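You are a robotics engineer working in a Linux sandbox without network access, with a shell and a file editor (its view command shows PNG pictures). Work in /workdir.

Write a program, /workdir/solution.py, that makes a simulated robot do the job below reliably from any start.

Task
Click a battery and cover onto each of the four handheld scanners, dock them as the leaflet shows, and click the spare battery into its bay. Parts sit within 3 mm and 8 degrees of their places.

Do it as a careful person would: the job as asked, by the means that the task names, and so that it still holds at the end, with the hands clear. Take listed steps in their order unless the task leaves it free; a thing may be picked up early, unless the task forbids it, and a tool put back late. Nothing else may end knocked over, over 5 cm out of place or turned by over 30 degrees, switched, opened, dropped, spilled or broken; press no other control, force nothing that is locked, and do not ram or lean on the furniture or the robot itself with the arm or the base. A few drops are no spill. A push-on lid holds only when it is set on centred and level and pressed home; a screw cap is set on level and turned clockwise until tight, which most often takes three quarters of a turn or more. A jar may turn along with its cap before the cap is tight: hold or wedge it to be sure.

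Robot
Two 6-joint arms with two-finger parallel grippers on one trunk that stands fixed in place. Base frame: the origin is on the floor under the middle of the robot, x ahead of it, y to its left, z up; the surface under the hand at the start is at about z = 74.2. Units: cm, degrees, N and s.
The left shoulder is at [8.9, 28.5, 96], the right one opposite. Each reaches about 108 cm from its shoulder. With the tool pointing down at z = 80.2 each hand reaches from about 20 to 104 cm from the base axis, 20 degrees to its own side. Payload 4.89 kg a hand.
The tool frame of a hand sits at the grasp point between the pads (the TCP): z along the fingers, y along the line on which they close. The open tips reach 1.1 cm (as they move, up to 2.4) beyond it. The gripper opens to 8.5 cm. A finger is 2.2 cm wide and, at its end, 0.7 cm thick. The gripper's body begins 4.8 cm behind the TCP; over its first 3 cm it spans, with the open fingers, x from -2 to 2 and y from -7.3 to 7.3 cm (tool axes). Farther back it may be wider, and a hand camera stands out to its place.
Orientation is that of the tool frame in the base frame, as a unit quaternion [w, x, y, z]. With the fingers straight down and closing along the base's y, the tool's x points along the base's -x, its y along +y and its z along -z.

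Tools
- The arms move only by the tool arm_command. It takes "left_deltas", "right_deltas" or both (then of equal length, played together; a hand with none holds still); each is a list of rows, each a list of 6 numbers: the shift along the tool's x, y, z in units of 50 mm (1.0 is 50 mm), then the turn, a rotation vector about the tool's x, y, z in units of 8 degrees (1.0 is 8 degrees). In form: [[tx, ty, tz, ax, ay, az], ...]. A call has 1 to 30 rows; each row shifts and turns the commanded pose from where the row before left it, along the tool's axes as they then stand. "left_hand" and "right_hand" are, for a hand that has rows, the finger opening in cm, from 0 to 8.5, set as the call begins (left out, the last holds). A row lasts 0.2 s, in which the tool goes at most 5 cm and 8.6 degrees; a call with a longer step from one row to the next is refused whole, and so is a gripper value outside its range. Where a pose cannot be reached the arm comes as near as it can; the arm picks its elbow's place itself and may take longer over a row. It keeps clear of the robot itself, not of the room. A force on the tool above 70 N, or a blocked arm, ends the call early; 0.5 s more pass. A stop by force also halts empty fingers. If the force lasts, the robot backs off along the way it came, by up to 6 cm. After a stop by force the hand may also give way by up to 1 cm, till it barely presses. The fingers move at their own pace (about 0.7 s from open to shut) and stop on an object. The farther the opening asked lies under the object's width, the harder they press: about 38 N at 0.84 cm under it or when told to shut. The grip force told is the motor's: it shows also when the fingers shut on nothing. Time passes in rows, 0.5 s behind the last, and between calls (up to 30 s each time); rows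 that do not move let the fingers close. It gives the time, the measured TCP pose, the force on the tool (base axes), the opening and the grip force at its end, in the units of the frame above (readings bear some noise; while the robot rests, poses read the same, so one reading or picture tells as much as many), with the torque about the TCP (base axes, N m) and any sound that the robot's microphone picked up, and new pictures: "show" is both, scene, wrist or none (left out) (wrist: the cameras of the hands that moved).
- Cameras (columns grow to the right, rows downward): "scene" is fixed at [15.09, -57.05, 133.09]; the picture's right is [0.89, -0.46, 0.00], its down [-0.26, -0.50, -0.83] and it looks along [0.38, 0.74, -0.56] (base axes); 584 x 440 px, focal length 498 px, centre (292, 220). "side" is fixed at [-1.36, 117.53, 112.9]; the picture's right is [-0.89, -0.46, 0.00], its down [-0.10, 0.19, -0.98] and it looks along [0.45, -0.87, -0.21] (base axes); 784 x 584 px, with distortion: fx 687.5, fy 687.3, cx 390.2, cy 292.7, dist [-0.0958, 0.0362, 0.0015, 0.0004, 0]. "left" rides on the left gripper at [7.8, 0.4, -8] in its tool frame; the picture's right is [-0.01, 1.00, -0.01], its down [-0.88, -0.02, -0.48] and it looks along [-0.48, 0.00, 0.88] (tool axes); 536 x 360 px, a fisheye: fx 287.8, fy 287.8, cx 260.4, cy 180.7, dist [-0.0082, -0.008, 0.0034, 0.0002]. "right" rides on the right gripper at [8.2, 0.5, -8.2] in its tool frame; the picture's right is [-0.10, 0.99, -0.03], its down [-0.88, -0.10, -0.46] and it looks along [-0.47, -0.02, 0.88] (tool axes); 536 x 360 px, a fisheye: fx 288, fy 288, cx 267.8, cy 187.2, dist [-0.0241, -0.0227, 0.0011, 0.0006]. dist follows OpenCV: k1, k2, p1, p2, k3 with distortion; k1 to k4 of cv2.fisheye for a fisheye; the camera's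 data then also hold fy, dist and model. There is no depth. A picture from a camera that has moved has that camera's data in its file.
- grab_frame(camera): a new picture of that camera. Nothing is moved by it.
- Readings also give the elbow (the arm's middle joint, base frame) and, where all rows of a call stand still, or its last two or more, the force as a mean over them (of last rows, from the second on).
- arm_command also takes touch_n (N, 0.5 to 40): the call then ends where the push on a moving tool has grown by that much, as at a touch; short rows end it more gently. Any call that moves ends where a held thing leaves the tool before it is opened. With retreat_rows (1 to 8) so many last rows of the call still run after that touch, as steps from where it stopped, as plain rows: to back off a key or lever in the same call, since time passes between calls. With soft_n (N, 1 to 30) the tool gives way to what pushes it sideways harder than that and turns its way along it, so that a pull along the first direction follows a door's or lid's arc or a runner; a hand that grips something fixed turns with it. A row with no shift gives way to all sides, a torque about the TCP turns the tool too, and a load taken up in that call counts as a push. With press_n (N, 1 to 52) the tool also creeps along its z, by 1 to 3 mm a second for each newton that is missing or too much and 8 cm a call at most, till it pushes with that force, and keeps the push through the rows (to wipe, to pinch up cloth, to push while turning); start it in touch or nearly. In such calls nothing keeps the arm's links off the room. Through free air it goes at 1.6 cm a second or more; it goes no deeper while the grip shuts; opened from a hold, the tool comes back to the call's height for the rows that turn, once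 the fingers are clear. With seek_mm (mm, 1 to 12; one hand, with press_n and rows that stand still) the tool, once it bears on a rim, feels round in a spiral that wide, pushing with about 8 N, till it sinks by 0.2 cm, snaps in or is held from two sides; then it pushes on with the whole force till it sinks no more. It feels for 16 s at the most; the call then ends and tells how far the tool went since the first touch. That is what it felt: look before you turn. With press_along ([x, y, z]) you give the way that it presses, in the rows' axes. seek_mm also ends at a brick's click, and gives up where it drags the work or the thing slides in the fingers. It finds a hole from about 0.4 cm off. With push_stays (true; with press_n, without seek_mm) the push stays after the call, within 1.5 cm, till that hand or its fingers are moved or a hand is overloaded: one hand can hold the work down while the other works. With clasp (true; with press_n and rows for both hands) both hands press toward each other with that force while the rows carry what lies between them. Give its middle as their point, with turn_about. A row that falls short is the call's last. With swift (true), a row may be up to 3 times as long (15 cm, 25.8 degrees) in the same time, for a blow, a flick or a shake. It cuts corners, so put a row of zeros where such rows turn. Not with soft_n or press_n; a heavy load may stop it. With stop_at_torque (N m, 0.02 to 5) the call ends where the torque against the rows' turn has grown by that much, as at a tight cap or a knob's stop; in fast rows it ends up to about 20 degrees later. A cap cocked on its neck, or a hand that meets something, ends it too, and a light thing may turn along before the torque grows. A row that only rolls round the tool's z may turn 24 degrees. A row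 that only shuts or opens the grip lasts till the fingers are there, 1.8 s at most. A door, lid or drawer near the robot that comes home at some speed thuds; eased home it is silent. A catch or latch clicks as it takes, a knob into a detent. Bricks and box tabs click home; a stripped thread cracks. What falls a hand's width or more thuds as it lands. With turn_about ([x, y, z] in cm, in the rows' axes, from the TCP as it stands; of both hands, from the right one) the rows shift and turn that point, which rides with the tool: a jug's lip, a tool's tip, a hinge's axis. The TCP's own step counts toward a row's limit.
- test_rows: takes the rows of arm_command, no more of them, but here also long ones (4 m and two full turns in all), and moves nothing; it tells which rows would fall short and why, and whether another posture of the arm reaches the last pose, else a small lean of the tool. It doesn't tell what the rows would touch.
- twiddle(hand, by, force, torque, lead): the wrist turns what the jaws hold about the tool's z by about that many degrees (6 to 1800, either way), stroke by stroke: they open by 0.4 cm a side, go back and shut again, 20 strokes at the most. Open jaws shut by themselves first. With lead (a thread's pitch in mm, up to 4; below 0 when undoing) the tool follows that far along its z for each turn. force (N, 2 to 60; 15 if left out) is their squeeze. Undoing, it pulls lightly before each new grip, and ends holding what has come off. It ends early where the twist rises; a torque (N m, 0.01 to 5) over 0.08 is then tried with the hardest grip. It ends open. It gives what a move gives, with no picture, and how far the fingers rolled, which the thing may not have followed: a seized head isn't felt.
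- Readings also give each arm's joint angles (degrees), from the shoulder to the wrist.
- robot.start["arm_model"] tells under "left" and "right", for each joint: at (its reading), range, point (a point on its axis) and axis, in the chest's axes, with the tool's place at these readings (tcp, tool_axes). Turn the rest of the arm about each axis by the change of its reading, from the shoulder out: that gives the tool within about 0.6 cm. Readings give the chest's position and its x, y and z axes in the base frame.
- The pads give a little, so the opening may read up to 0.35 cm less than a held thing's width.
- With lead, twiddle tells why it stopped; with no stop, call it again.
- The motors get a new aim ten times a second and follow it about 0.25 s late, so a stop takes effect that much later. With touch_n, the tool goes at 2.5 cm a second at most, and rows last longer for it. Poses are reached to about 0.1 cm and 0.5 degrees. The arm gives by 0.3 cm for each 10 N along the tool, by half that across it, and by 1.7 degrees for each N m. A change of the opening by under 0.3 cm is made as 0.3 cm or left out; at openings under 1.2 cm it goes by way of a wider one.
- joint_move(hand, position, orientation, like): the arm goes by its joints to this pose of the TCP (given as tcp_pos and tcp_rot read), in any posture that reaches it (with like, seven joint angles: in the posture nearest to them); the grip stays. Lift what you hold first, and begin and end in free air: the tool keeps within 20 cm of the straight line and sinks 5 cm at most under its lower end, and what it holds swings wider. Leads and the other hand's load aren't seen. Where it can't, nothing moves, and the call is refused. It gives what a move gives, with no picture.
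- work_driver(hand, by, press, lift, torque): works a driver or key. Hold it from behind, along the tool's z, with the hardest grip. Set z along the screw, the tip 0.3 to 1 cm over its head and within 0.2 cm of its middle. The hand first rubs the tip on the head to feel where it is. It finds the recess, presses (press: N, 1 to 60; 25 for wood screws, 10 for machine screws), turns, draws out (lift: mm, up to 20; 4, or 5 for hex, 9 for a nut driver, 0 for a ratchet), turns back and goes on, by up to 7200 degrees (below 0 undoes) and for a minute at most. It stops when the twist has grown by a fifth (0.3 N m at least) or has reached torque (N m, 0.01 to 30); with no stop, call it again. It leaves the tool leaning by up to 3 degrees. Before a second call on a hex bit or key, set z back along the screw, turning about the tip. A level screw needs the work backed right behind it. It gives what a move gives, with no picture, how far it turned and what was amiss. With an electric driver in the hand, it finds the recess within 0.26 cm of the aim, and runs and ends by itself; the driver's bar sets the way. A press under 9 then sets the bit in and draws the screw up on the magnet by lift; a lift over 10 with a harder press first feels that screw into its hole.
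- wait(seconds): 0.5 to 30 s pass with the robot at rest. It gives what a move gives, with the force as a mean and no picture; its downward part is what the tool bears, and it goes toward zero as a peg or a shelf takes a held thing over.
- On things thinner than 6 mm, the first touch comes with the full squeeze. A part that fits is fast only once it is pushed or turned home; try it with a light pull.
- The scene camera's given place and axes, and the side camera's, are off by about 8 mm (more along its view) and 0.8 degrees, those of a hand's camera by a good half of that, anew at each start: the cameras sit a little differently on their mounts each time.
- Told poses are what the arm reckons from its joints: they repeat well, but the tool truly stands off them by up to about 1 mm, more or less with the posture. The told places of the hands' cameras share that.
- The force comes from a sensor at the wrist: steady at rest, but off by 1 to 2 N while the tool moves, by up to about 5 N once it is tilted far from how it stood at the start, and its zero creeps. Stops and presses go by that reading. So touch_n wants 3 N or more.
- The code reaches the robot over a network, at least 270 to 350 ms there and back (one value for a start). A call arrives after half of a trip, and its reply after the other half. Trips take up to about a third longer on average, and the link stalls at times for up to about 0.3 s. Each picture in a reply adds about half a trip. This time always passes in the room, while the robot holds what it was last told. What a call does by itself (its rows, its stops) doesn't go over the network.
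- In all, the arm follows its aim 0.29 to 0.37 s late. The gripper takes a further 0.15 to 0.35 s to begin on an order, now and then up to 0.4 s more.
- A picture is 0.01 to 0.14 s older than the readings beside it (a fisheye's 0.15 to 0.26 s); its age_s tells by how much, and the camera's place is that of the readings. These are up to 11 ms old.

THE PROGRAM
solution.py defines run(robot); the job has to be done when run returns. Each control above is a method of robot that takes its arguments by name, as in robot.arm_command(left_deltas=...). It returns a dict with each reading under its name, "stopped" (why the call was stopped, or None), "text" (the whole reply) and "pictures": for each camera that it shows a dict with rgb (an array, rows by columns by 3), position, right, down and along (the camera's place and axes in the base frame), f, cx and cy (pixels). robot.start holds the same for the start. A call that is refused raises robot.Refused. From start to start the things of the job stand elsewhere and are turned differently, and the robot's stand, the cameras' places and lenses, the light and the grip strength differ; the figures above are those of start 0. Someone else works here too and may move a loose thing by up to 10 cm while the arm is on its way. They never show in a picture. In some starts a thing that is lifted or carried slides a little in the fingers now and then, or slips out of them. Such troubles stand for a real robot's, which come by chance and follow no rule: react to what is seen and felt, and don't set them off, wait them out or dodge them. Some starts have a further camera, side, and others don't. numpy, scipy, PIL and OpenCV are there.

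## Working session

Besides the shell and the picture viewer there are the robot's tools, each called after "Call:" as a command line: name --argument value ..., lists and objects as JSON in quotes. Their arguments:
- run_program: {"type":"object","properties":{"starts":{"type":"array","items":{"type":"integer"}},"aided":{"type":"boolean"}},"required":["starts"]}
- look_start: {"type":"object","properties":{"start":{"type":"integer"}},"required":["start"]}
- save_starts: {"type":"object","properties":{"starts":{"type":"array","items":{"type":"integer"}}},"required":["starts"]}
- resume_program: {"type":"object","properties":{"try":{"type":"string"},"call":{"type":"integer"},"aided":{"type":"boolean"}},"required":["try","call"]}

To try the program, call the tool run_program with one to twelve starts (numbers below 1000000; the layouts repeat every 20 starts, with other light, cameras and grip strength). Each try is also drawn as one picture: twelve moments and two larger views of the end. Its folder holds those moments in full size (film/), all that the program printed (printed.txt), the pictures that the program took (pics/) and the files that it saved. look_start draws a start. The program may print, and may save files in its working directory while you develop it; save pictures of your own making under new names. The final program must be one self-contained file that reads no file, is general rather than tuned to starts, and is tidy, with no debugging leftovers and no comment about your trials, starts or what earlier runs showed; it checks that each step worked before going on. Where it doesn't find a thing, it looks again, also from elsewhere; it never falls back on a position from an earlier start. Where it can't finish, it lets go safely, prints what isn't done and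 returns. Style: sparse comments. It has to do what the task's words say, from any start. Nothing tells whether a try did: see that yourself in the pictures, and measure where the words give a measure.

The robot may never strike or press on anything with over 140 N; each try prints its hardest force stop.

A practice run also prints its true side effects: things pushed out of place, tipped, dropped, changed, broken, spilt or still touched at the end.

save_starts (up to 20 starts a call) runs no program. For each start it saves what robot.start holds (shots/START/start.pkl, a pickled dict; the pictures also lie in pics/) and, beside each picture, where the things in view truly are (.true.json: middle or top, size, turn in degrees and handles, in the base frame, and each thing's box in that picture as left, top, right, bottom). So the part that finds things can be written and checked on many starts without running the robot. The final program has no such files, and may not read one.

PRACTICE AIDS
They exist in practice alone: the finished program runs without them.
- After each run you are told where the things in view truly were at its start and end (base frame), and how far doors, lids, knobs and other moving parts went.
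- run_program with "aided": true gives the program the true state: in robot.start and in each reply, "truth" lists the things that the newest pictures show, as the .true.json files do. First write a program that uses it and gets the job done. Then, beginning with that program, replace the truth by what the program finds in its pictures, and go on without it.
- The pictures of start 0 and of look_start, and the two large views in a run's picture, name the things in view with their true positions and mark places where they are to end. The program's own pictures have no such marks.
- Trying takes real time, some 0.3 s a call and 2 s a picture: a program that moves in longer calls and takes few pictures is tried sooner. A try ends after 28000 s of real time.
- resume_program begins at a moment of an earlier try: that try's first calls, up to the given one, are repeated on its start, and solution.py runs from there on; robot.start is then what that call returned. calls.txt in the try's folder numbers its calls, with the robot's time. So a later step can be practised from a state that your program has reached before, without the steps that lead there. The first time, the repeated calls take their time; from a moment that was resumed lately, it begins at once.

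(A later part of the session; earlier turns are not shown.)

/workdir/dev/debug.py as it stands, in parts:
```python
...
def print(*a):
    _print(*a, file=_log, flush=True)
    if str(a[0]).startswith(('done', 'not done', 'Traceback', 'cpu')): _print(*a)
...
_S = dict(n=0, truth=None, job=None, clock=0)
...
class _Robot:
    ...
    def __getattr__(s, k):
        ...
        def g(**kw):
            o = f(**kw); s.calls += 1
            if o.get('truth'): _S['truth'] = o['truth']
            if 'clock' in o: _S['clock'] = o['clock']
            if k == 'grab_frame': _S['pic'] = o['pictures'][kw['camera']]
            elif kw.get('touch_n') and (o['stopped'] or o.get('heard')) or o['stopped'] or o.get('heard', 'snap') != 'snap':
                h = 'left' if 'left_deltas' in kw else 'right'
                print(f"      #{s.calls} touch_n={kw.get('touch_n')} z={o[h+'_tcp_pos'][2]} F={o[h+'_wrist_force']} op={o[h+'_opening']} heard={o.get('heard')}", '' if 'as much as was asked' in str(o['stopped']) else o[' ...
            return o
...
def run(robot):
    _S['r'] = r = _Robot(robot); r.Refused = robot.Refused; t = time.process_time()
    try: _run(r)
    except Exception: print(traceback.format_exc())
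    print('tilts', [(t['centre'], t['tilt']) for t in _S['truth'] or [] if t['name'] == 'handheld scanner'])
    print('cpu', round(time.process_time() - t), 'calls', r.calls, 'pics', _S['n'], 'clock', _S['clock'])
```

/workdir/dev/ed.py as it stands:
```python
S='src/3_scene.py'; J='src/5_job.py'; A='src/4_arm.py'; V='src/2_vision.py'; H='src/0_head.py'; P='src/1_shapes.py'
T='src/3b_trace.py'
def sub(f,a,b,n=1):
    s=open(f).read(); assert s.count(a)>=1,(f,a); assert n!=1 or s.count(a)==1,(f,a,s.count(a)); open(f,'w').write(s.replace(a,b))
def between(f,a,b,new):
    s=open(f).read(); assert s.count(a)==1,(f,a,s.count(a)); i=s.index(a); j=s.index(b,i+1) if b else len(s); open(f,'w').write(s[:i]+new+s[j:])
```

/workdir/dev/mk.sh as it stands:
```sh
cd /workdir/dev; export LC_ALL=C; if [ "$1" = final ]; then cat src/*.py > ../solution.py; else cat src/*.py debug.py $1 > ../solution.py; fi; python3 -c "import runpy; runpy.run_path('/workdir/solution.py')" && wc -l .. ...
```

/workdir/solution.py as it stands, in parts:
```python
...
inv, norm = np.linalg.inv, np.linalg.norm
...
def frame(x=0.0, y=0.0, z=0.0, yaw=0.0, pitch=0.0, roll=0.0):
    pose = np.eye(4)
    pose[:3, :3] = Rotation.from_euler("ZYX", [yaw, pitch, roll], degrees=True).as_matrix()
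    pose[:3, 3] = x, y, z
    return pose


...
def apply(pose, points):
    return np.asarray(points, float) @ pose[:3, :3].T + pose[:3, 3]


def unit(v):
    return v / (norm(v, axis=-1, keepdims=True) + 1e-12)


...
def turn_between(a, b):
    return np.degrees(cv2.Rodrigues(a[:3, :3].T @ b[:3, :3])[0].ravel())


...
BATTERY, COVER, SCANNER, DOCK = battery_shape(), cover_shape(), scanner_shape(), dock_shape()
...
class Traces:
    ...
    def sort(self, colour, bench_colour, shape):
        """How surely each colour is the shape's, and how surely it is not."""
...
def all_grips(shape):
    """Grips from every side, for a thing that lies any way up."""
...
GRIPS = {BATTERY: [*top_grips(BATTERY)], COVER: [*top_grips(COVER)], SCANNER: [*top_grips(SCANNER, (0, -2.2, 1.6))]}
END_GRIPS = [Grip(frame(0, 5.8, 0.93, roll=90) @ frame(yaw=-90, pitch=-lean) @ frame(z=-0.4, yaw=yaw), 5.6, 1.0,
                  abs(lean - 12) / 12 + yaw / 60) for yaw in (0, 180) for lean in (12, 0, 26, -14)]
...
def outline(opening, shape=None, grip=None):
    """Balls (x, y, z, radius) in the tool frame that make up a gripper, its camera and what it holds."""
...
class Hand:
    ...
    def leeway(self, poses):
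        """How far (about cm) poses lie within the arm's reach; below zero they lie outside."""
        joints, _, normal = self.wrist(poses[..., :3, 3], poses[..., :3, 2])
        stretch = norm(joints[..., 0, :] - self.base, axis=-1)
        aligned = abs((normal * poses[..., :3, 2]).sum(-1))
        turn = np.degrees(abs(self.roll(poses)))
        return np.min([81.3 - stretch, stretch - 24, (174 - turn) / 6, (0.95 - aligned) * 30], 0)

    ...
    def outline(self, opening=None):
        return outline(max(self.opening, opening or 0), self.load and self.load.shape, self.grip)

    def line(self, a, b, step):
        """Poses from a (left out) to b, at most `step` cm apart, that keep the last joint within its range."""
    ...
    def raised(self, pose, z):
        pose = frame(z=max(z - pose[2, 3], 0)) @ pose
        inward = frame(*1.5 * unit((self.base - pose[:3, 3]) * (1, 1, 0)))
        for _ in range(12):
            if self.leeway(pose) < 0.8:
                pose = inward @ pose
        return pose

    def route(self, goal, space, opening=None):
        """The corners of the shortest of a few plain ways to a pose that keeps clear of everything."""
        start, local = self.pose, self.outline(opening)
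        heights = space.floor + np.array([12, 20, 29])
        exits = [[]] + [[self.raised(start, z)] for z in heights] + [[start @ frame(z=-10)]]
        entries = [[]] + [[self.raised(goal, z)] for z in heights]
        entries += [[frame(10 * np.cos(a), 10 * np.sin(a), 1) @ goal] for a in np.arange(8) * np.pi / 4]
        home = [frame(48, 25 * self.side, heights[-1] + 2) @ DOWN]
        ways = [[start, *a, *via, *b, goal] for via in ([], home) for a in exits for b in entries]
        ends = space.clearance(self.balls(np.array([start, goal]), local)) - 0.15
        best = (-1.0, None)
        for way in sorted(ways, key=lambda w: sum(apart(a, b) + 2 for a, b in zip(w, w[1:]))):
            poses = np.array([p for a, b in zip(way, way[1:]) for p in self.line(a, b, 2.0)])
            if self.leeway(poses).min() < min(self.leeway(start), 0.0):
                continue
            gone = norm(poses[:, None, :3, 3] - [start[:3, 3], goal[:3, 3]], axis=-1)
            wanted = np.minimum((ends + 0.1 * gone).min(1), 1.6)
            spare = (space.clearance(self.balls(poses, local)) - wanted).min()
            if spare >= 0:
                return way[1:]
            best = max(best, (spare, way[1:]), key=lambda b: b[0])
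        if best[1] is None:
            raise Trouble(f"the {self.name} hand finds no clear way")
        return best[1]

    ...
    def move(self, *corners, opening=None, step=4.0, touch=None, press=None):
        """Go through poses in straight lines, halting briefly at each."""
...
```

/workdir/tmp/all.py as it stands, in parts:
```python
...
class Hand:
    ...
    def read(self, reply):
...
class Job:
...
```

```bash
cd /workdir/dev && python3 - <<'EOF'
from ed import *
sub(A,'''frame(*1.5 * unit((self.base - pose[:3, 3]) * (1, 1, 0)))
        for _ in range(12):''','''frame(*0.6 * unit((self.base - pose[:3, 3]) * (1, 1, 0)))
        for _ in range(30):''')
sub(A,'best = (-1.0, None)','best = (-1.2, None)')
EOF
python3 t41.py | tail -7 | cut -c1-200
cat > ../tmp/exp2.py <<'EOF'

def run(robot):
    j = Job(robot); L, R = j.hands
    rnd = np.random.default_rng(1)
    P, r = outline(8.5)[:, :3], outline(8.5)[:, 3]
    grip = GRIPS[SCANNER][0]; eg = END_GRIPS[0]
    a, b = grip.tool[:3, 2], eg.tool[:3, 2]
    basis = np.eye(4); basis[:3, :3] = unit(a - b), np.cross(unit(a + b), unit(a - b)), unit(a + b)
    pose = frame(50, 10, 98, -90, roll=180) @ basis
    R.move(pose @ eg.tool @ frame(z=-14)); L.move(pose @ grip.tool)
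    G = [*all_grips(SCANNER)]; res = []
    while len(res) < 220:
        g, e = G[rnd.integers(len(G))], END_GRIPS[rnd.integers(8)]
        p = L.pose @ inv(g.tool) @ frame(y=-rnd.uniform(0, 3)) @ e.tool
        gap = (cdist(apply(L.pose, P), apply(p, P)) - r - r[:, None]).min()
        if not -2.5 < gap < 2 or R.leeway(p) < 1: continue
        ps = [R.pose] + R.line(R.pose, p @ frame(z=-14), 4)[::-1][::2][::-1] + [p @ frame(z=-z) for z in (10, 6, 3, 0)]
        rows = [[*map(float, np.r_[(inv(a) @ b)[:3, 3] / 5, turn_between(a, b) / 8])] for a, b in zip(ps, ps[1:])]
        if len(rows) > 30: continue
        t = robot.test_rows(right_deltas=rows)['text']
        res.append((round(gap, 1), 'short' in t, len(rows), t[:150]))
    res.sort()
    print(' '.join(f"{g}{'X' if x else '.'}" for g, x, *_ in res if x)); print(np.histogram([g for g, *_ in res], np.arange(-2.5, 2.1, .5))[0])
    for q in [q for q in res if q[1]][-5:]: print(q)
EOF
cat src/*.py ../tmp/exp2.py > ../solution.py
```

```text
106 [73.97 11.04 81.46] 1.4 0.5
[array([52.74,  4.12, 88.82]), array([71.13,  8.82, 96.82]), array([73.03, 10.3 , 88.82]), array([73.97, 11.04, 81.46])]
[52.74  4.12 96.82] 23.2 [ 4.2  6.1  7.9  8.   8.4  9.1 10.  10.7]
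[71.13  8.82 96.82] 1.3 [10.   9.5  8.8  8.2  7.6  7.1  6.7  6.3  5.9  5.6  5.3  5.   4.8  4.6  4.5  4.4  4.3  4.2  4.2  4.2  4.2  4.3  4.4  4.4  4.5  4.6  4.6  4.7]
[73.03 10.3  88.82] 1.2 [3.1 1.6 1.  1.3 1.7]
[73.97 11.04 81.46] 1.3 [1.9 2.1 2.3 1.8]
[array([67.24, -1.74, 81.97]), array([69.03, 24.6 , 81.97]), array([68.43, 15.82, 81.97]), array([67.84,  7.04, 81.97])]
```

Call:
run_program --starts '[0]' --aided true

```text
start 0: the program ran to its end; ended at 86 s after 222 calls; force stops 0; side effects: none; picture: runs/032_start0/film.png
truly, at the start (base frame, cm): charging dock middle [65.8, 8.7, 76.3], turned -88.0 degrees; handheld scanner middle [38.2, 33.9, 75.3], turned -3.0 degrees; handheld scanner middle [43.9, 12.9, 75.3], turned -58.0 degrees; handheld scanner middle [45.5, 1.6, 75.3], turned -84.0 degrees; handheld scanner middle [48.2, -11.1, 75.3], turned -79.0 degrees; scanner battery middle [67.8, 39.5, 74.8], turned 29.0 degrees; scanner battery middle [47.3, 38.6, 74.8], turned -11.0 degrees; scanner battery middle [55.3, -22.2, 74.8], turned 20.0 degrees; scanner battery middle [77.1, 3.8, 74.8], turned -161.0 degrees; scanner battery middle [45.3, 29.4, 74.8], turned 83.0 degrees; battery cover middle [46.1, -22.3, 75.0], turned -4.0 degrees; battery cover middle [58.3, 32.5, 75.0], turned 158.0 degrees; battery cover middle [64.5, -18.2, 75.0], turned 28.0 degrees; battery cover middle [58.7, 44.7, 75.0], turned 63.0 degrees; orange plug middle [61.8, 50.1, 74.8], turned -132.0 degrees; orange lead middle [49.4, 53.2, 74.5]
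truly, at the end (base frame, cm): charging dock middle [65.8, 8.7, 76.3], turned -88.0 degrees; handheld scanner middle [38.2, 33.9, 75.3], turned -3.0 degrees; handheld scanner middle [43.9, 12.9, 75.3], turned -58.0 degrees; handheld scanner middle [45.5, 1.6, 75.3], turned -84.0 degrees; handheld scanner middle [48.2, -11.1, 75.3], turned -79.0 degrees; scanner battery middle [67.8, 39.5, 74.8], turned 29.0 degrees; scanner battery middle [47.3, 38.6, 74.8], turned -11.0 degrees; scanner battery middle [55.3, -22.2, 74.8], turned 20.0 degrees; scanner battery middle [77.1, 3.8, 74.8], turned -161.0 degrees; scanner battery middle [45.3, 29.4, 74.8], turned 83.0 degrees; battery cover middle [46.1, -22.3, 75.0], turned -4.0 degrees; battery cover middle [58.3, 32.5, 75.0], turned 158.0 degrees; battery cover middle [64.5, -18.2, 75.0], turned 28.0 degrees; battery cover middle [58.7, 44.7, 75.0], turned 63.0 degrees; scanner leaflet middle [89.4, 14.7, 87.4], turned -78.0 degrees
-2.1X -1.5X -1.3X -1.0X -0.7X -0.2X 0.0X 0.1X 0.1X 0.1X 0.2X 0.5X 0.9X
[ 7 11 11 12 12 36 37 37 57]
(np.float64(0.1), True, 11, 'right hand would fall short: row 7 (row 7: joint 3 at its end (1 is at the shoulder); short by 1.0 cm and 3.0 degrees; another posture of the arm reac')
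(np.float64(0.1), True, 11, 'right hand would fall short: row 7 (row 7: joint 3 at its end (1 is at the shoulder); short by 1.4 cm and 4.0 degrees; another posture of the arm reac')
(np.float64(0.2), True, 11, 'right hand would fall short: row 7 (row 7: joint 3 at its end (1 is at the shoulder); short by 1.1 cm and 3.0 degrees; another posture of the arm reac')
(np.float64(0.5), True, 11, 'right hand would fall short: row 7 (row 7: joint 3 at its end (1 is at the shoulder); short by 0.9 cm and 3.0 degrees; another posture of the arm reac')
(np.float64(0.9), True, 11, 'right hand would fall short: row 7 (row 7: joint 3 at its end (1 is at the shoulder); short by 1.4 cm and 4.0 degrees; another posture of the arm reac')
```

```bash
cd /workdir/dev && python3 - <<'EOF'
s=open('debug.py').read()
s=s.replace("""            if k == 'grab_frame'""","""            for h in ('left', 'right'):
                if h + '_joint angles' in o: _S.setdefault('J' + h, []).append(o[h + '_joint angles'])
            if k == 'grab_frame'""")
s=s.replace("""    print('tilts',""","""    for h in ('left', 'right'): print(' joints', h, np.min(_S['J' + h], 0), np.max(_S['J' + h], 0))
    print('tilts',""")
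open('debug.py','w').write(s)
EOF
bash mk.sh
```

```text
1937 ../solution.py
```

Call:
run_program --starts '[260,261,262,263,264,265,266,267,268,269,270,273]' --aided true

```text
start 260: the program ran to its end; ended at 844 s after 325 calls; force stops 1, the hardest at 70 N; side effects: none; picture: runs/033_start260/film.png
truly, at the start (base frame, cm): charging dock middle [65.8, 8.7, 76.3], turned -88.0 degrees; handheld scanner middle [38.2, 33.9, 75.3], turned -3.0 degrees; handheld scanner middle [43.9, 12.9, 75.3], turned -58.0 degrees; handheld scanner middle [45.5, 1.6, 75.3], turned -84.0 degrees; handheld scanner middle [48.2, -11.1, 75.3], turned -79.0 degrees; scanner battery middle [67.8, 39.5, 74.8], turned 29.0 degrees; scanner battery middle [47.3, 38.6, 74.8], turned -11.0 degrees; scanner battery middle [55.3, -22.2, 74.8], turned 20.0 degrees; scanner battery middle [77.1, 3.8, 74.8], turned -161.0 degrees; scanner battery middle [45.3, 29.4, 74.8], turned 83.0 degrees; battery cover middle [46.1, -22.3, 75.0], turned -4.0 degrees; battery cover middle [58.3, 32.5, 75.0], turned 158.0 degrees; battery cover middle [64.5, -18.2, 75.0], turned 28.0 degrees; battery cover middle [58.7, 44.7, 75.0], turned 63.0 degrees; orange lead middle [50.4, 51.3, 74.5]; orange plug middle [36.5, 47.9, 74.8], turned -67.0 degrees
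truly, at the end (base frame, cm): charging dock middle [65.8, 8.7, 76.3], turned -88.0 degrees; handheld scanner middle [69.8, -4.4, 83.0], turned 92.0 degrees; handheld scanner middle [69.2, 13.2, 83.0], turned 92.0 degrees; handheld scanner middle [69.5, 4.5, 83.0], turned 92.0 degrees; handheld scanner middle [68.9, 22.1, 83.0], turned 92.0 degrees; scanner battery middle [62.9, 8.6, 76.2], turned 92.0 degrees; scanner battery middle [70.6, 13.3, 83.6], turned -88.0 degrees; scanner battery middle [70.2, 22.1, 83.6], turned -88.0 degrees; scanner battery middle [70.9, 4.5, 83.6], turned -88.0 degrees; scanner battery middle [71.2, -4.4, 83.6], turned 92.0 degrees; battery cover middle [70.4, 22.1, 83.6], turned -88.0 degrees; battery cover middle [71.1, 4.5, 83.6], turned 92.0 degrees; battery cover middle [71.4, -4.4, 83.6], turned 92.0 degrees; battery cover middle [70.7, 13.3, 83.6], turned 92.0 degrees; orange lead middle [47.2, 54.5, 74.5]; orange plug middle [34.6, 59.6, 74.8], turned 12.0 degrees
done
cpu 52 calls 325 pics 65 clock 843.5

start 261: the program ran to its end; ended at 868 s after 306 calls; force stops 0; side effects: none; picture: runs/033_start261/film.png
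truly, at the start (base frame, cm): charging dock middle [77.1, -7.5, 76.2], turned -102.0 degrees; handheld scanner middle [87.7, -12.6, 75.2], turned -20.0 degrees; handheld scanner middle [58.4, -1.1, 75.2], turned -105.0 degrees; handheld scanner middle [57.2, -12.3, 75.2], turned -103.0 degrees; handheld scanner middle [56.9, -21.2, 75.2], turned -105.0 degrees; scanner battery middle [66.9, 10.8, 74.7], turned -164.0 degrees; scanner battery middle [58.3, 8.7, 74.7], turned 119.0 degrees; scanner battery middle [79.2, 16.9, 74.7], turned -60.0 degrees; scanner battery middle [100.8, 19.7, 74.7], turned 129.0 degrees; scanner battery middle [80.3, -34.6, 74.7], turned -109.0 degrees; battery cover middle [48.0, -34.7, 74.9], turned 9.0 degrees; battery cover middle [58.1, -32.1, 74.9], turned -27.0 degrees; battery cover middle [69.7, -34.8, 74.9], turned 118.0 degrees; battery cover middle [61.6, 19.7, 74.9], turned -133.0 degrees; small parcel middle [55.2, -48.2, 78.1], turned -97.0 degrees; small parcel middle [54.4, -56.2, 78.7], turned -96.0 degrees
truly, at the end (base frame, cm): charging dock middle [77.1, -7.5, 76.2], turned -102.0 degrees; handheld scanner middle [79.6, -12.5, 82.9], turned 78.0 degrees; handheld scanner middle [77.7, -21.1, 82.9], turned 78.0 degrees; handheld scanner middle [83.3, 4.6, 82.9], turned 78.0 degrees; handheld scanner middle [81.4, -4.0, 82.9], turned 78.0 degrees; scanner battery middle [84.6, 4.3, 83.5], turned -102.0 degrees; scanner battery middle [79.0, -21.4, 83.5], turned 78.0 degrees; scanner battery middle [82.7, -4.3, 83.5], turned -102.0 degrees; scanner battery middle [74.2, -6.9, 76.2], turned 78.0 degrees; scanner battery middle [80.9, -12.8, 83.5], turned -102.0 degrees; battery cover middle [84.8, 4.3, 83.5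], turned 78.0 degrees; battery cover middle [82.9, -4.3, 83.5], turned -102.0 degrees; battery cover middle [81.1, -12.9, 83.5], turned 78.0 degrees; battery cover middle [79.2, -21.5, 83.5], turned -102.0 degrees; small parcel middle [54.4, -56.2, 78.7], turned -96.0 degrees; small parcel middle [55.2, -48.2, 78.1], turned -97.0 degrees
done
cpu 53 calls 306 pics 66 clock 867.5

start 262: the program ran to its end; ended at 752 s after 284 calls; force stops 0; side effects: none; picture: runs/033_start262/film.png
truly, at the start (base frame, cm): charging dock middle [76.5, 20.3, 76.6], turned -91.0 degrees; handheld scanner middle [55.7, 31.0, 75.6], turned -66.0 degrees; handheld scanner middle [59.0, 23.2, 75.6], turned -73.0 degrees; handheld scanner middle [59.1, 15.3, 75.6], turned -78.0 degrees; handheld scanner middle [59.9, 2.1, 75.6], turned -108.0 degrees; scanner battery middle [61.3, 50.5, 75.2], turned 138.0 degrees; scanner battery middle [50.3, 50.3, 75.2], turned 25.0 degrees; scanner battery middle [79.8, -1.9, 75.2], turned -103.0 degrees; scanner battery middle [55.2, 41.6, 75.2], turned -80.0 degrees; scanner battery middle [66.4, -7.7, 75.2], turned -15.0 degrees; battery cover middle [58.6, -8.4, 75.3], turned 148.0 degrees; battery cover middle [80.7, 44.1, 75.3], turned -100.0 degrees; battery cover middle [87.5, 24.3, 75.3], turned 166.0 degrees; battery cover middle [92.0, -5.4, 75.3], turned 163.0 degrees; orange plug middle [48.2, 57.9, 75.1], turned -69.0 degrees; orange lead middle [61.9, 62.6, 75.0]
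truly, at the end (base frame, cm): charging dock middle [76.5, 20.3, 76.6], turned -91.0 degrees; handheld scanner middle [79.8, 7.1, 83.3], turned 89.0 degrees; handheld scanner middle [80.2, 33.4, 83.3], turned 89.0 degrees; handheld scanner middle [80.1, 24.7, 83.3], turned 89.0 degrees; handheld scanner middle [80.0, 15.9, 83.3], turned 89.0 degrees; scanner battery middle [81.6, 33.4, 83.9], turned 89.0 degrees; scanner battery middle [81.2, 7.0, 83.9], turned 89.0 degrees; scanner battery middle [81.3, 15.8, 83.9], turned -91.0 degrees; scanner battery middle [81.4, 24.7, 83.9], turned -91.0 degrees; scanner battery middle [73.6, 20.4, 76.6], turned 89.0 degrees; battery cover middle [81.5, 15.8, 83.9], turned 89.0 degrees; battery cover middle [81.4, 7.0, 83.9], turned 89.0 degrees; battery cover middle [81.8, 33.4, 83.9], turned 89.0 degrees; battery cover middle [81.6, 24.7, 83.9], turned 89.0 degrees; orange plug middle [48.2, 57.9, 75.1], turned -69.0 degrees; orange plug middle [50.0, 62.9, 75.1], turned -75.0 degrees
done
cpu 54 calls 284 pics 59 clock 752.2

start 263: the program ran to its end; ended at 803 s after 297 calls; force stops 0; side effects: none; picture: runs/033_start263/film.png
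truly, at the start (base frame, cm): charging dock middle [75.6, 14.0, 75.6], turned -78.0 degrees; handheld scanner middle [52.4, 27.7, 74.6], turned -86.0 degrees; handheld scanner middle [57.9, 15.1, 74.6], turned -80.0 degrees; handheld scanner middle [57.1, 5.7, 74.6], turned -76.0 degrees; handheld scanner middle [62.5, -2.8, 74.6], turned -76.0 degrees; scanner battery middle [58.2, 41.3, 74.2], turned 26.0 degrees; scanner battery middle [68.9, 40.5, 74.2], turned 77.0 degrees; scanner battery middle [56.3, -13.1, 74.2], turned -170.0 degrees; scanner battery middle [45.9, 40.6, 74.2], turned -173.0 degrees; scanner battery middle [84.8, 26.7, 74.2], turned -168.0 degrees; battery cover middle [71.0, -10.5, 74.3], turned -43.0 degrees; battery cover middle [68.9, 49.0, 74.3], turned -132.0 degrees; battery cover middle [95.8, -16.5, 74.3], turned -161.0 degrees; battery cover middle [88.5, -7.8, 74.3], turned 3.0 degrees; small parcel middle [68.1, -31.7, 77.5], turned -79.0 degrees; orange plug middle [48.3, 51.9, 74.1], turned -45.0 degrees
truly, at the end (base frame, cm): charging dock middle [75.6, 14.0, 75.6], turned -78.0 degrees; handheld scanner middle [79.9, 10.3, 82.3], turned 102.0 degrees; handheld scanner middle [81.8, 1.9, 82.3], turned 103.0 degrees; handheld scanner middle [76.2, 27.7, 82.3], turned 102.0 degrees; handheld scanner middle [78.1, 19.0, 82.3], turned 102.0 degrees; scanner battery middle [72.7, 13.4, 75.6], turned 102.0 degrees; scanner battery middle [83.1, 2.2, 82.9], turned -77.0 degrees; scanner battery middle [79.4, 19.3, 82.9], turned -78.0 degrees; scanner battery middle [81.3, 10.6, 82.9], turned -78.0 degrees; scanner battery middle [77.6, 28.0, 82.9], turned -78.0 degrees; battery cover middle [79.6, 19.4, 82.9], turned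 -78.0 degrees; battery cover middle [81.4, 10.7, 82.9], turned -78.0 degrees; battery cover middle [77.8, 28.0, 82.9], turned -78.0 degrees; battery cover middle [83.3, 2.2, 82.9], turned 103.0 degrees; orange plug middle [45.0, 57.4, 74.1], turned -104.0 degrees; orange plug middle [48.3, 51.9, 74.1], turned -45.0 degrees
done
cpu 52 calls 297 pics 60 clock 802.4

start 264: the program ran to its end; ended at 762 s after 280 calls; force stops 0; side effects: none; picture: runs/033_start264/film.png
truly, at the start (base frame, cm): charging dock middle [72.4, -7.9, 76.7], turned -100.0 degrees; handheld scanner middle [59.2, 8.3, 75.7], turned -99.0 degrees; handheld scanner middle [55.7, 0.5, 75.7], turned -103.0 degrees; handheld scanner middle [54.1, -10.0, 75.7], turned -97.0 degrees; handheld scanner middle [53.6, -19.5, 75.7], turned -106.0 degrees; scanner battery middle [56.6, 23.2, 75.3], turned -179.0 degrees; scanner battery middle [55.4, -29.8, 75.3], turned 100.0 degrees; scanner battery middle [89.9, 19.8, 75.3], turned 107.0 degrees; scanner battery middle [86.1, -3.4, 75.3], turned 143.0 degrees; scanner battery middle [78.3, 22.0, 75.3], turned 167.0 degrees; battery cover middle [47.1, -25.4, 75.5], turned -100.0 degrees; battery cover middle [61.9, 18.2, 75.5], turned 163.0 degrees; battery cover middle [64.1, -37.5, 75.5], turned -31.0 degrees; battery cover middle [74.2, -38.3, 75.5], turned -152.0 degrees; small parcel middle [53.6, -49.5, 78.6], turned -103.0 degrees; small parcel middle [67.1, -54.3, 78.0], turned -102.0 degrees
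truly, at the end (base frame, cm): charging dock middle [72.5, -7.9, 76.7], turned -100.0 degrees; handheld scanner middle [78.4, 4.4, 83.4], turned 79.0 degrees; handheld scanner middle [73.5, -21.5, 83.4], turned 79.0 degrees; handheld scanner middle [75.1, -12.9, 83.4], turned 79.0 degrees; handheld scanner middle [76.8, -4.1, 83.4], turned 80.0 degrees; scanner battery middle [74.9, -21.8, 84.0], turned -101.0 degrees; scanner battery middle [78.1, -4.4, 84.0], turned 80.0 degrees; scanner battery middle [69.6, -7.4, 76.7], turned 80.0 degrees; scanner battery middle [76.5, -13.1, 84.0], turned 79.0 degrees; scanner battery middle [79.7, 4.2, 84.0], turned 79.0 degrees; battery cover middle [76.6, -13.2, 84.0], turned -101.0 degrees; battery cover middle [79.9, 4.1, 84.0], turned 79.0 degrees; battery cover middle [78.3, -4.4, 84.0], turned -100.0 degrees; battery cover middle [75.1, -21.8, 84.0], turned -101.0 degrees; small parcel middle [52.0, -57.4, 79.2], turned -102.0 degrees; small parcel middle [53.6, -49.5, 78.6], turned -103.0 degrees
done
cpu 56 calls 280 pics 60 clock 762.0

start 265: the program ran to its end; ended at 969 s after 362 calls; force stops 0; side effects: none; picture: runs/033_start265/film.png
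truly, at the start (base frame, cm): charging dock middle [73.7, -24.9, 75.7], turned -102.0 degrees; handheld scanner middle [60.0, -7.9, 74.7], turned 64.0 degrees; handheld scanner middle [56.9, -17.3, 74.7], turned -108.0 degrees; handheld scanner middle [55.5, -25.8, 74.7], turned -113.0 degrees; handheld scanner middle [53.2, -36.0, 74.7], turned -94.0 degrees; scanner battery middle [85.4, -28.0, 74.2], turned -30.0 degrees; scanner battery middle [58.6, 2.3, 74.2], turned -113.0 degrees; scanner battery middle [69.9, 9.3, 74.2], turned 40.0 degrees; scanner battery middle [65.9, -51.3, 74.2], turned -164.0 degrees; scanner battery middle [91.9, -6.6, 74.2], turned 163.0 degrees; battery cover middle [74.5, -0.8, 74.4], turned 4.0 degrees; battery cover middle [57.8, -47.5, 74.4], turned 17.0 degrees; battery cover middle [81.6, -44.8, 74.4], turned -179.0 degrees; battery cover middle [45.8, -51.4, 74.4], turned -128.0 degrees; orange plug middle [63.9, 16.6, 74.2], turned -98.0 degrees; orange lead middle [77.9, 13.8, 74.0]
truly, at the end (base frame, cm): charging dock middle [73.7, -24.9, 75.7], turned -102.0 degrees; handheld scanner middle [74.3, -38.5, 82.4], turned 78.0 degrees; handheld scanner middle [78.2, -21.5, 82.4], turned 78.0 degrees; handheld scanner middle [76.2, -30.0, 82.4], turned 78.0 degrees; handheld scanner middle [80.2, -12.8, 82.4], turned 78.0 degrees; scanner battery middle [77.6, -30.3, 83.0], turned -102.0 degrees; scanner battery middle [79.6, -21.8, 83.0], turned 78.0 degrees; scanner battery middle [75.7, -38.8, 83.0], turned -102.0 degrees; scanner battery middle [81.5, -13.1, 83.0], turned -102.0 degrees; scanner battery middle [92.4, -8.4, 74.2], turned -166.0 degrees; battery cover middle [75.8, -38.9, 83.0], turned 78.0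 degrees; battery cover middle [77.7, -30.3, 83.0], turned 78.0 degrees; battery cover middle [79.8, -21.8, 83.0], turned -102.0 degrees; battery cover middle [81.7, -13.1, 83.0], turned 78.0 degrees; small parcel middle [51.0, -65.6, 77.6], turned -99.0 degrees; small parcel middle [49.9, -73.6, 78.2], turned -98.0 degrees
not done: 1 spare battery to stow
cpu 77 calls 362 pics 88 clock 968.4

start 266: the program ran to its end; ended at 749 s after 279 calls; force stops 0; side effects: none; picture: runs/033_start266/film.png
truly, at the start (base frame, cm): charging dock middle [63.6, 0.0, 75.2], turned -89.0 degrees; handheld scanner middle [45.6, 15.5, 74.2], turned -98.0 degrees; handheld scanner middle [46.8, 6.1, 74.2], turned -80.0 degrees; handheld scanner middle [47.9, -2.7, 74.2], turned -89.0 degrees; handheld scanner middle [47.3, -14.4, 74.2], turned -79.0 degrees; scanner battery middle [44.1, 23.5, 73.7], turned -2.0 degrees; scanner battery middle [78.0, -26.6, 73.7], turned 96.0 degrees; scanner battery middle [44.2, 31.2, 73.7], turned 119.0 degrees; scanner battery middle [75.0, 16.5, 73.7], turned -107.0 degrees; scanner battery middle [54.4, -21.8, 73.7], turned -164.0 degrees; battery cover middle [41.0, -25.9, 73.9], turned -149.0 degrees; battery cover middle [64.3, -28.6, 73.9], turned -49.0 degrees; battery cover middle [56.4, 29.5, 73.9], turned -136.0 degrees; battery cover middle [68.9, 29.9, 73.9], turned -119.0 degrees; small parcel middle [45.7, -41.7, 77.1], turned -90.0 degrees; small parcel middle [59.9, -43.4, 76.5], turned -89.0 degrees
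truly, at the end (base frame, cm): charging dock middle [63.6, 0.0, 75.2], turned -89.0 degrees; handheld scanner middle [67.3, -13.1, 81.9], turned 91.0 degrees; handheld scanner middle [67.2, -4.3, 81.9], turned 91.0 degrees; handheld scanner middle [67.0, 13.2, 81.9], turned 91.0 degrees; handheld scanner middle [67.1, 4.4, 81.9], turned 91.0 degrees; scanner battery middle [68.6, -4.3, 82.5], turned 91.0 degrees; scanner battery middle [60.7, 0.0, 75.2], turned 91.0 degrees; scanner battery middle [68.6, -13.0, 82.5], turned 91.0 degrees; scanner battery middle [68.4, 13.2, 82.5], turned -89.0 degrees; scanner battery middle [68.5, 4.4, 82.5], turned -89.0 degrees; battery cover middle [68.6, 4.4, 82.5], turned 91.0 degrees; battery cover middle [68.6, 13.2, 82.5], turned -89.0 degrees; battery cover middle [68.8, -13.0, 82.5], turned -89.0 degrees; battery cover middle [68.8, -4.3, 82.5], turned -89.0 degrees; small parcel middle [45.9, -49.8, 77.7], turned -89.0 degrees; small parcel middle [46.1, -57.8, 76.4], turned -89.0 degrees
done
cpu 56 calls 279 pics 62 clock 749.1

start 267: the program ran to its end; ended at 767 s after 295 calls; force stops 0; side effects: none; picture: runs/033_start267/film.png
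truly, at the start (base frame, cm): charging dock middle [79.2, 0.1, 76.1], turned -84.0 degrees; handheld scanner middle [60.1, 17.5, 75.1], turned -100.0 degrees; handheld scanner middle [60.8, 5.7, 75.1], turned -72.0 degrees; handheld scanner middle [62.1, -6.0, 75.1], turned -80.0 degrees; handheld scanner middle [62.7, -15.9, 75.1], turned -73.0 degrees; scanner battery middle [64.8, 34.8, 74.6], turned -140.0 degrees; scanner battery middle [54.9, 32.3, 74.6], turned -37.0 degrees; scanner battery middle [59.9, -25.0, 74.6], turned -167.0 degrees; scanner battery middle [73.8, 33.6, 74.6], turned 167.0 degrees; scanner battery middle [88.4, 30.8, 74.6], turned -152.0 degrees; battery cover middle [80.0, 24.5, 74.8], turned 128.0 degrees; battery cover middle [67.8, -25.0, 74.8], turned 12.0 degrees; battery cover middle [82.1, -25.1, 74.8], turned 11.0 degrees; battery cover middle [94.2, -22.0, 74.8], turned -16.0 degrees; orange plug middle [57.0, 40.5, 74.6], turned -92.0 degrees; orange plug middle [57.7, 44.5, 74.6], turned -42.0 degrees
truly, at the end (base frame, cm): charging dock middle [79.2, 0.1, 76.1], turned -84.0 degrees; handheld scanner middle [84.2, -12.6, 82.8], turned 96.0 degrees; handheld scanner middle [82.3, 4.9, 82.8], turned 96.0 degrees; handheld scanner middle [81.3, 13.5, 82.8], turned 96.0 degrees; handheld scanner middle [83.2, -4.0, 82.8], turned 96.0 degrees; scanner battery middle [83.6, 5.0, 83.4], turned -84.0 degrees; scanner battery middle [85.5, -12.5, 83.4], turned -84.0 degrees; scanner battery middle [84.6, -3.9, 83.4], turned -84.0 degrees; scanner battery middle [82.6, 13.6, 83.4], turned 96.0 degrees; scanner battery middle [76.3, -0.3, 76.1], turned -84.0 degrees; battery cover middle [85.7, -12.5, 83.4], turned 96.0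 degrees; battery cover middle [84.7, -3.8, 83.4], turned 96.0 degrees; battery cover middle [82.8, 13.6, 83.4], turned -84.0 degrees; battery cover middle [83.8, 5.0, 83.4], turned -84.0 degrees; orange plug middle [49.7, 53.4, 74.6], turned 6.0 degrees; orange plug middle [53.3, 53.8, 74.6], turned 6.0 degrees
done
cpu 54 calls 295 pics 60 clock 766.9

start 268: the program ran to its end; ended at 847 s after 325 calls; force stops 0; side effects: none; picture: runs/033_start268/film.png
truly, at the start (base frame, cm): charging dock middle [72.7, 16.1, 76.9], turned -89.0 degrees; handheld scanner middle [51.8, 30.6, 75.9], turned -67.0 degrees; handheld scanner middle [56.8, 16.5, 75.9], turned -156.0 degrees; handheld scanner middle [86.9, 9.6, 75.9], turned 180.0 degrees; handheld scanner middle [56.5, -1.3, 75.9], turned -90.0 degrees; scanner battery middle [76.1, -10.7, 75.4], turned -57.0 degrees; scanner battery middle [74.0, 43.1, 75.4], turned -57.0 degrees; scanner battery middle [65.3, 43.8, 75.4], turned -144.0 degrees; scanner battery middle [44.8, 48.8, 75.4], turned 102.0 degrees; scanner battery middle [66.7, 54.2, 75.4], turned 122.0 degrees; battery cover middle [53.9, -14.4, 75.6], turned 9.0 degrees; battery cover middle [62.0, -12.5, 75.6], turned -161.0 degrees; battery cover middle [50.0, 39.1, 75.6], turned 78.0 degrees; battery cover middle [92.7, -5.9, 75.6], turned -48.0 degrees; orange plug middle [46.0, 54.7, 75.4], turned -80.0 degrees; orange plug middle [46.2, 59.1, 75.4], turned -87.0 degrees
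truly, at the end (base frame, cm): charging dock middle [72.6, 16.1, 76.9], turned -89.0 degrees; handheld scanner middle [76.5, 3.0, 83.6], turned 91.0 degrees; handheld scanner middle [76.0, 29.4, 83.6], turned 91.0 degrees; handheld scanner middle [76.3, 11.7, 83.6], turned 91.0 degrees; handheld scanner middle [76.2, 20.6, 83.6], turned 91.0 degrees; scanner battery middle [77.6, 20.6, 84.2], turned -89.0 degrees; scanner battery middle [77.7, 11.8, 84.2], turned -89.0 degrees; scanner battery middle [77.4, 29.4, 84.2], turned -89.0 degrees; scanner battery middle [77.9, 3.0, 84.2], turned -89.0 degrees; scanner battery middle [69.7, 16.0, 76.8], turned 91.0 degrees; battery cover middle [77.8, 20.6, 84.2], turned 91.0 degrees; battery cover middle [77.9, 11.8, 84.2], turned -89.0 degrees; battery cover middle [78.1, 3.0, 84.2], turned 91.0 degrees; battery cover middle [77.5, 29.4, 84.2], turned -89.0 degrees; orange plug middle [46.0, 54.7, 75.4], turned -80.0 degrees; orange plug middle [46.2, 59.1, 75.4], turned -87.0 degrees
done
cpu 50 calls 325 pics 67 clock 847.0

start 269: the program ran to its end; ended at 971 s after 345 calls; force stops 0; side effects: none; picture: runs/033_start269/film.png
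truly, at the start (base frame, cm): charging dock middle [70.7, 11.3, 75.4], turned 86.0 degrees; handheld scanner middle [68.4, 35.1, 74.4], turned -83.0 degrees; handheld scanner middle [51.9, 13.6, 74.4], turned -88.0 degrees; handheld scanner middle [51.8, 2.7, 74.4], turned 102.0 degrees; handheld scanner middle [53.6, -8.8, 74.4], turned -97.0 degrees; scanner battery middle [42.6, 36.8, 74.0], turned -5.0 degrees; scanner battery middle [52.7, 36.9, 74.0], turned 32.0 degrees; scanner battery middle [83.6, 2.1, 74.0], turned 170.0 degrees; scanner battery middle [88.8, 43.4, 74.0], turned -18.0 degrees; scanner battery middle [65.6, 43.9, 74.0], turned -107.0 degrees; battery cover middle [51.1, -21.6, 74.2], turned 38.0 degrees; battery cover middle [60.2, -20.3, 74.2], turned -33.0 degrees; battery cover middle [70.3, -17.7, 74.2], turned 107.0 degrees; battery cover middle [81.6, -15.1, 74.2], turned 101.0 degrees; small parcel middle [59.5, -34.5, 77.3], turned -67.0 degrees; orange lead middle [58.1, 46.7, 73.7]
truly, at the end (base frame, cm): charging dock middle [70.7, 11.3, 75.4], turned 86.0 degrees; handheld scanner middle [66.3, -1.7, 82.1], turned -94.0 degrees; handheld scanner middle [66.9, 7.1, 82.1], turned -94.0 degrees; handheld scanner middle [67.5, 15.9, 82.1], turned -94.0 degrees; handheld scanner middle [68.0, 24.7, 82.1], turned -94.0 degrees; scanner battery middle [66.1, 16.0, 82.7], turned 86.0 degrees; scanner battery middle [65.5, 7.2, 82.7], turned -94.0 degrees; scanner battery middle [73.6, 11.1, 75.4], turned -93.0 degrees; scanner battery middle [66.7, 24.8, 82.7], turned -94.0 degrees; scanner battery middle [64.9, -1.6, 82.7], turned 86.0 degrees; battery cover middle [66.5, 24.8, 82.7], turned -94.0 degrees; battery cover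 middle [66.0, 16.0, 82.7], turned -94.0 degrees; battery cover middle [64.8, -1.6, 82.7], turned -94.0 degrees; battery cover middle [65.3, 7.2, 82.7], turned -94.0 degrees; orange plug middle [44.4, 53.2, 73.9], turned -57.0 degrees; orange plug middle [40.9, 61.7, 73.9], turned 9.0 degrees
done
cpu 65 calls 345 pics 78 clock 971.1

start 270: the program ran to its end; ended at 860 s after 319 calls; force stops 0; side effects: none; picture: runs/033_start270/film.png
truly, at the start (base frame, cm): charging dock middle [78.3, -7.2, 76.5], turned -92.0 degrees; handheld scanner middle [59.5, 14.9, 75.5], turned -90.0 degrees; handheld scanner middle [60.3, 3.9, 75.5], turned -98.0 degrees; handheld scanner middle [60.4, -8.2, 75.5], turned -72.0 degrees; handheld scanner middle [61.2, -16.8, 75.5], turned -80.0 degrees; scanner battery middle [55.2, 25.7, 75.0], turned -140.0 degrees; scanner battery middle [89.9, -0.2, 75.0], turned -126.0 degrees; scanner battery middle [83.4, -31.2, 75.0], turned -144.0 degrees; scanner battery middle [69.0, -36.0, 75.0], turned 3.0 degrees; scanner battery middle [89.6, 24.5, 75.0], turned -149.0 degrees; battery cover middle [64.5, 25.3, 75.2], turned 151.0 degrees; battery cover middle [56.0, -36.6, 75.2], turned -7.0 degrees; battery cover middle [92.2, -30.2, 75.2], turned 87.0 degrees; battery cover middle [76.4, 18.5, 75.2], turned 167.0 degrees; small parcel middle [64.3, -50.6, 78.3], turned -91.0 degrees; small parcel middle [64.4, -58.6, 78.9], turned -89.0 degrees
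truly, at the end (base frame, cm): charging dock middle [78.3, -7.2, 76.5], turned -92.0 degrees; handheld scanner middle [81.4, -20.4, 83.2], turned 88.0 degrees; handheld scanner middle [81.7, -11.7, 83.2], turned 88.0 degrees; handheld scanner middle [82.0, -2.8, 83.2], turned 88.0 degrees; handheld scanner middle [82.3, 5.9, 83.2], turned 88.0 degrees; scanner battery middle [82.8, -20.5, 83.8], turned -92.0 degrees; scanner battery middle [83.4, -2.9, 83.8], turned -92.0 degrees; scanner battery middle [75.4, -7.1, 76.4], turned 88.0 degrees; scanner battery middle [83.7, 5.9, 83.8], turned -92.0 degrees; scanner battery middle [83.1, -11.8, 83.8], turned -92.0 degrees; battery cover middle [83.0, -20.5, 83.8], turned 88.0 degrees; battery cover middle [83.8, 5.9, 83.8], turned -92.0 degrees; battery cover middle [83.5, -2.9, 83.8], turned -92.0 degrees; battery cover middle [83.3, -11.8, 83.8], turned 88.0 degrees; orange plug middle [53.8, 47.2, 75.0], turned 1.0 degrees; small parcel middle [64.4, -58.6, 78.9], turned -89.0 degrees
done
cpu 57 calls 319 pics 63 clock 859.7

start 273: the program ran to its end; ended at 864 s after 324 calls; force stops 0; side effects: none; picture: runs/033_start273/film.png
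truly, at the start (base frame, cm): charging dock middle [66.5, 18.6, 75.4], turned -83.0 degrees; handheld scanner middle [45.7, 31.7, 74.4], turned -72.0 degrees; handheld scanner middle [49.6, 25.2, 74.4], turned -72.0 degrees; handheld scanner middle [49.3, 11.7, 74.4], turned -66.0 degrees; handheld scanner middle [52.1, 2.3, 74.4], turned -89.0 degrees; scanner battery middle [48.8, 53.6, 73.9], turned -170.0 degrees; scanner battery middle [62.9, 42.8, 73.9], turned 130.0 degrees; scanner battery middle [74.0, 54.0, 73.9], turned -92.0 degrees; scanner battery middle [49.4, 41.2, 73.9], turned -65.0 degrees; scanner battery middle [79.6, 13.3, 73.9], turned 32.0 degrees; battery cover middle [51.7, -11.6, 74.1], turned 27.0 degrees; battery cover middle [58.9, -6.8, 74.1], turned -134.0 degrees; battery cover middle [76.4, 31.5, 74.1], turned 165.0 degrees; battery cover middle [79.9, -7.9, 74.1], turned 14.0 degrees; small parcel middle [58.5, -23.3, 77.2], turned -82.0 degrees; orange lead middle [53.9, 59.2, 73.6]
truly, at the end (base frame, cm): charging dock middle [66.5, 18.6, 75.4], turned -83.0 degrees; handheld scanner middle [71.7, 5.9, 82.1], turned 97.0 degrees; handheld scanner middle [69.4, 23.3, 82.1], turned 97.0 degrees; handheld scanner middle [70.6, 14.6, 82.1], turned 97.0 degrees; handheld scanner middle [68.3, 32.1, 82.1], turned 97.0 degrees; scanner battery middle [73.0, 6.1, 82.7], turned -83.0 degrees; scanner battery middle [71.9, 14.8, 82.7], turned 97.0 degrees; scanner battery middle [63.6, 18.2, 75.3], turned -83.0 degrees; scanner battery middle [70.8, 23.5, 82.7], turned 97.0 degrees; scanner battery middle [69.7, 32.3, 82.7], turned 97.0 degrees; battery cover middle [69.9, 32.3, 82.7], turned 97.0 degrees; battery cover middle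 [72.1, 14.8, 82.7], turned -83.0 degrees; battery cover middle [73.2, 6.1, 82.7], turned 97.0 degrees; battery cover middle [71.0, 23.5, 82.7], turned 97.0 degrees; orange plug middle [40.2, 56.5, 73.9], turned -63.0 degrees; orange plug middle [38.4, 57.8, 73.9], turned -68.0 degrees
done
cpu 54 calls 324 pics 66 clock 864.2
```

```bash
cd /workdir/dev && python3 sm.py '033*' 400 | grep -v '^$'; cd ../runs; grep -B8 -A6 "^stopped" 033_start260/log.txt | cut -c1-170; grep -h joints 033*/log.txt | python3 -c "
import sys,re,numpy as np
for h in ('left','right'):
    pass
L=[(l.split()[1],[float(x) for x in re.findall(r'-?\d+\.?\d*',l)]) for l in sys.stdin]
for h in ('left','right'):
    a=np.array([v for k,v in L if k==h]); print(h,a[:,:7].min(0),a[:,7:].max(0))"
```

```text
033_start260 i i i i i <stopped in row 5 (right hand): the force on > i i set i i i i p d p d p d p d i <done>  
033_start261 i i i i i i i i p d p d p d p <the scanner slipped out of the left hand> T(v49 S0) p d i <done>  
033_start262 i i i i i i i i p d p d p d p d i <done>  
033_start263 i i i i i i i i p d p d p d p d i <done>  
033_start264 i i i i i i i i p d p d p d p d i <done>  
033_start265 i i i i i i i i p d p d p d p d i <the battery slipped out of the right hand> T(v60 B0) rel dra <no hand gets at the battery as it lies> T(v63 B0) rel dra <no hand get> T(v66 B0) rel dra <no hand get> T(v69 B0) rel dra <no hand get> T(v72 B0) rel dra <no hand get> T(v75 B0) rel dra <no hand get> T(v78 B0) rel dra <no hand get> T(v81 B0) rel dra <no hand get> T(v84 B0) rel dra <no hand get> T(v87 B ... 
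033_start266 i i i i i i i i p d p d p d p d i <done>  
033_start267 i i i i i i i i p d p d p d p d i <done>  
033_start268 i i i i i i i i p d p d p d p d i <done>  
033_start269 i i <the battery slipped out of the left hand> T(v21 B0) i i i <the battery> T(v33 B0) i i i i i p d p d p d p d i <done>  
033_start270 i i i i i <the right hand missed the cover> i i i p d p d p d p d i <done>  
033_start273 i i i i i i i i p d p d p d p d i <done>  
[310s #111] insert right [LOADED(48.2,-11.0,-79)]
    v29 grip COVER shift [-0.04 -0.13  0.14] turn [ 0.16  0.   -0.16] sup 0.87/0.87 shown 0.98 err [ 0.05 -0.01  0.01] yaw -0.5 tilt 0
    v29 confirm LOADED(48.1,-11.0,-79) True sup 1.00 shown 0.20 err [-0.05  0.08 -0.09] yaw -0.3 tilt 0
      #115 touch_n=6.0 z=78.51 F=[0.7, -0.2, 0.3] op=4.72 heard=None 
      #116 nudge [ 48.96 -10.9   78.49] [-1.75 -1.67 12.9 ] False
      #117 nudge [ 48.96 -10.9   78.48] [-1.05 -1.39 22.35] False
      #118 nudge [ 48.97 -10.91  78.47] [-2.88 -0.62 34.49] False
      #119 touch_n=None z=78.22 F=[0.3, -0.3, 1.1] op=4.72 heard=None stopped in row 5 (right hand): the force on the tool passed its limit at 70 N (the readings are from
stopped in row 5 (right hand): the force on the tool passed its limit at 70 N (the readings are from after the stop); the commanded pose is now the measured one
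[328s #120] insert right [LOADED(38.2,33.9,-3) LOADED(44.0,12.9,-59) LOADED(45.5,1.7,-84) LOADED(48.1,-11.0,-79)]
    v30 grip COVER shift [ 0.   -0.06  0.31] turn [-0.24  0.    0.02] sup 0.89/0.89 shown 0.96 err [-0.07  0.02  0.04] yaw 0.2 tilt 0
    v30 confirm LOADED(38.2,33.9,-3) True sup 1.00 shown 0.24 err [-0.02 -0.02 -0.09] yaw 0.1 tilt 0
[332s #122] insert right [LOADED(38.2,33.9,-3) LOADED(44.0,12.9,-59) LOADED(45.5,1.7,-84) LOADED(48.1,-11.0,-79)]
[332s #122] set_down right
      #125 touch_n=4.0 z=76.35 F=[0.3, 0.1, 0.7] op=4.72 heard=None 
left [ -40.9  -19.8    0.    24.9   69.7   37.7 -160.3] [ 44.3  78.7   0.  141.8 165.2 111.5 154.9]
right [ -40.9  -18.7    0.    22.5   59.9   38.7 -155.4] [ 58.1  73.8   0.  142.4 172.6 103.3 152. ]
```

```bash
cd /workdir/runs; tail -75 033_start265/log.txt | cut -c1-190 | head -50
```

```text
[825s #314] relocate BATTERY(92.4,-8.4,-166)
[825s #314] drag BATTERY(92.4,-8.4,-166)
no hand gets at the battery as it lies
[825s #314] hunt BATTERY(92.4,-8.4,-166)
[825s #314] inspect . 32.0 0
    v68 search BATTERY [(0.95, 92.4, -8.3, 14)]
[834s #316] circle . 20.8
[834s #316] inspect . 20.8
    v70 search BATTERY [(0.97, 92.4, -8.3, 14)]
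    TRACE v69-70 at 92.4,-8.3 True BATTERY(92.4,-8.3,14) z 0.0 tilt 0 err [-0.01  0.06  0.01] yaw -0.2 tilt 0
[844s #320] relocate BATTERY(92.4,-8.3,14)
[844s #320] drag BATTERY(92.4,-8.3,14)
no hand gets at the battery as it lies
[844s #320] hunt BATTERY(92.4,-8.3,14)
[844s #320] inspect . 32.0 0
    v71 search BATTERY [(0.96, 92.4, -8.3, 14)]
[852s #322] circle . 20.8
[852s #322] inspect . 20.8
    v73 search BATTERY [(0.97, 92.4, -8.3, 14)]
    TRACE v72-73 at 92.4,-8.3 True BATTERY(92.4,-8.3,14) z 0.0 tilt 0 err [-0.    0.06  0.01] yaw -0.2 tilt 0
[863s #327] relocate BATTERY(92.4,-8.3,14)
[863s #327] drag BATTERY(92.4,-8.3,14)
no hand gets at the battery as it lies
[863s #327] hunt BATTERY(92.4,-8.3,14)
[863s #327] inspect . 32.0 0
    v74 search BATTERY [(0.96, 92.4, -8.3, 14)]
[872s #329] circle . 20.8
[872s #329] inspect . 20.8
    v76 search BATTERY [(0.97, 92.4, -8.4, 14)]
    TRACE v75-76 at 92.4,-8.3 True BATTERY(92.4,-8.3,-166) z 0.0 tilt 0 err [-0.    0.05  0.01] yaw -0.2 tilt 0
[883s #334] relocate BATTERY(92.4,-8.3,-166)
[883s #334] drag BATTERY(92.4,-8.3,-166)
no hand gets at the battery as it lies
[883s #334] hunt BATTERY(92.4,-8.3,-166)
[883s #334] inspect . 32.0 0
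    v77 search BATTERY [(0.95, 92.4, -8.3, 14)]
[892s #336] circle . 20.8
[892s #336] inspect . 20.8
    v79 search BATTERY [(0.97, 92.4, -8.3, 14)]
    TRACE v78-79 at 92.4,-8.3 True BATTERY(92.4,-8.3,-166) z 0.0 tilt 0 err [-0.    0.06  0.01] yaw -0.2 tilt 0
[902s #340] relocate BATTERY(92.4,-8.3,-166)
[902s #340] drag BATTERY(92.4,-8.3,-166)
no hand gets at the battery as it lies
[902s #340] hunt BATTERY(92.4,-8.3,-166)
[902s #340] inspect . 32.0 0
    v80 search BATTERY [(0.96, 92.4, -8.3, 14)]
[910s #342] circle . 20.8
[910s #342] inspect . 20.8
    v82 search BATTERY [(0.97, 92.4, -8.3, 14)]
    TRACE v81-82 at 92.4,-8.3 True BATTERY(92.4,-8.3,14) z 0.0 tilt 0 err [0.01 0.05 0.01] yaw -0.2 tilt 0
```

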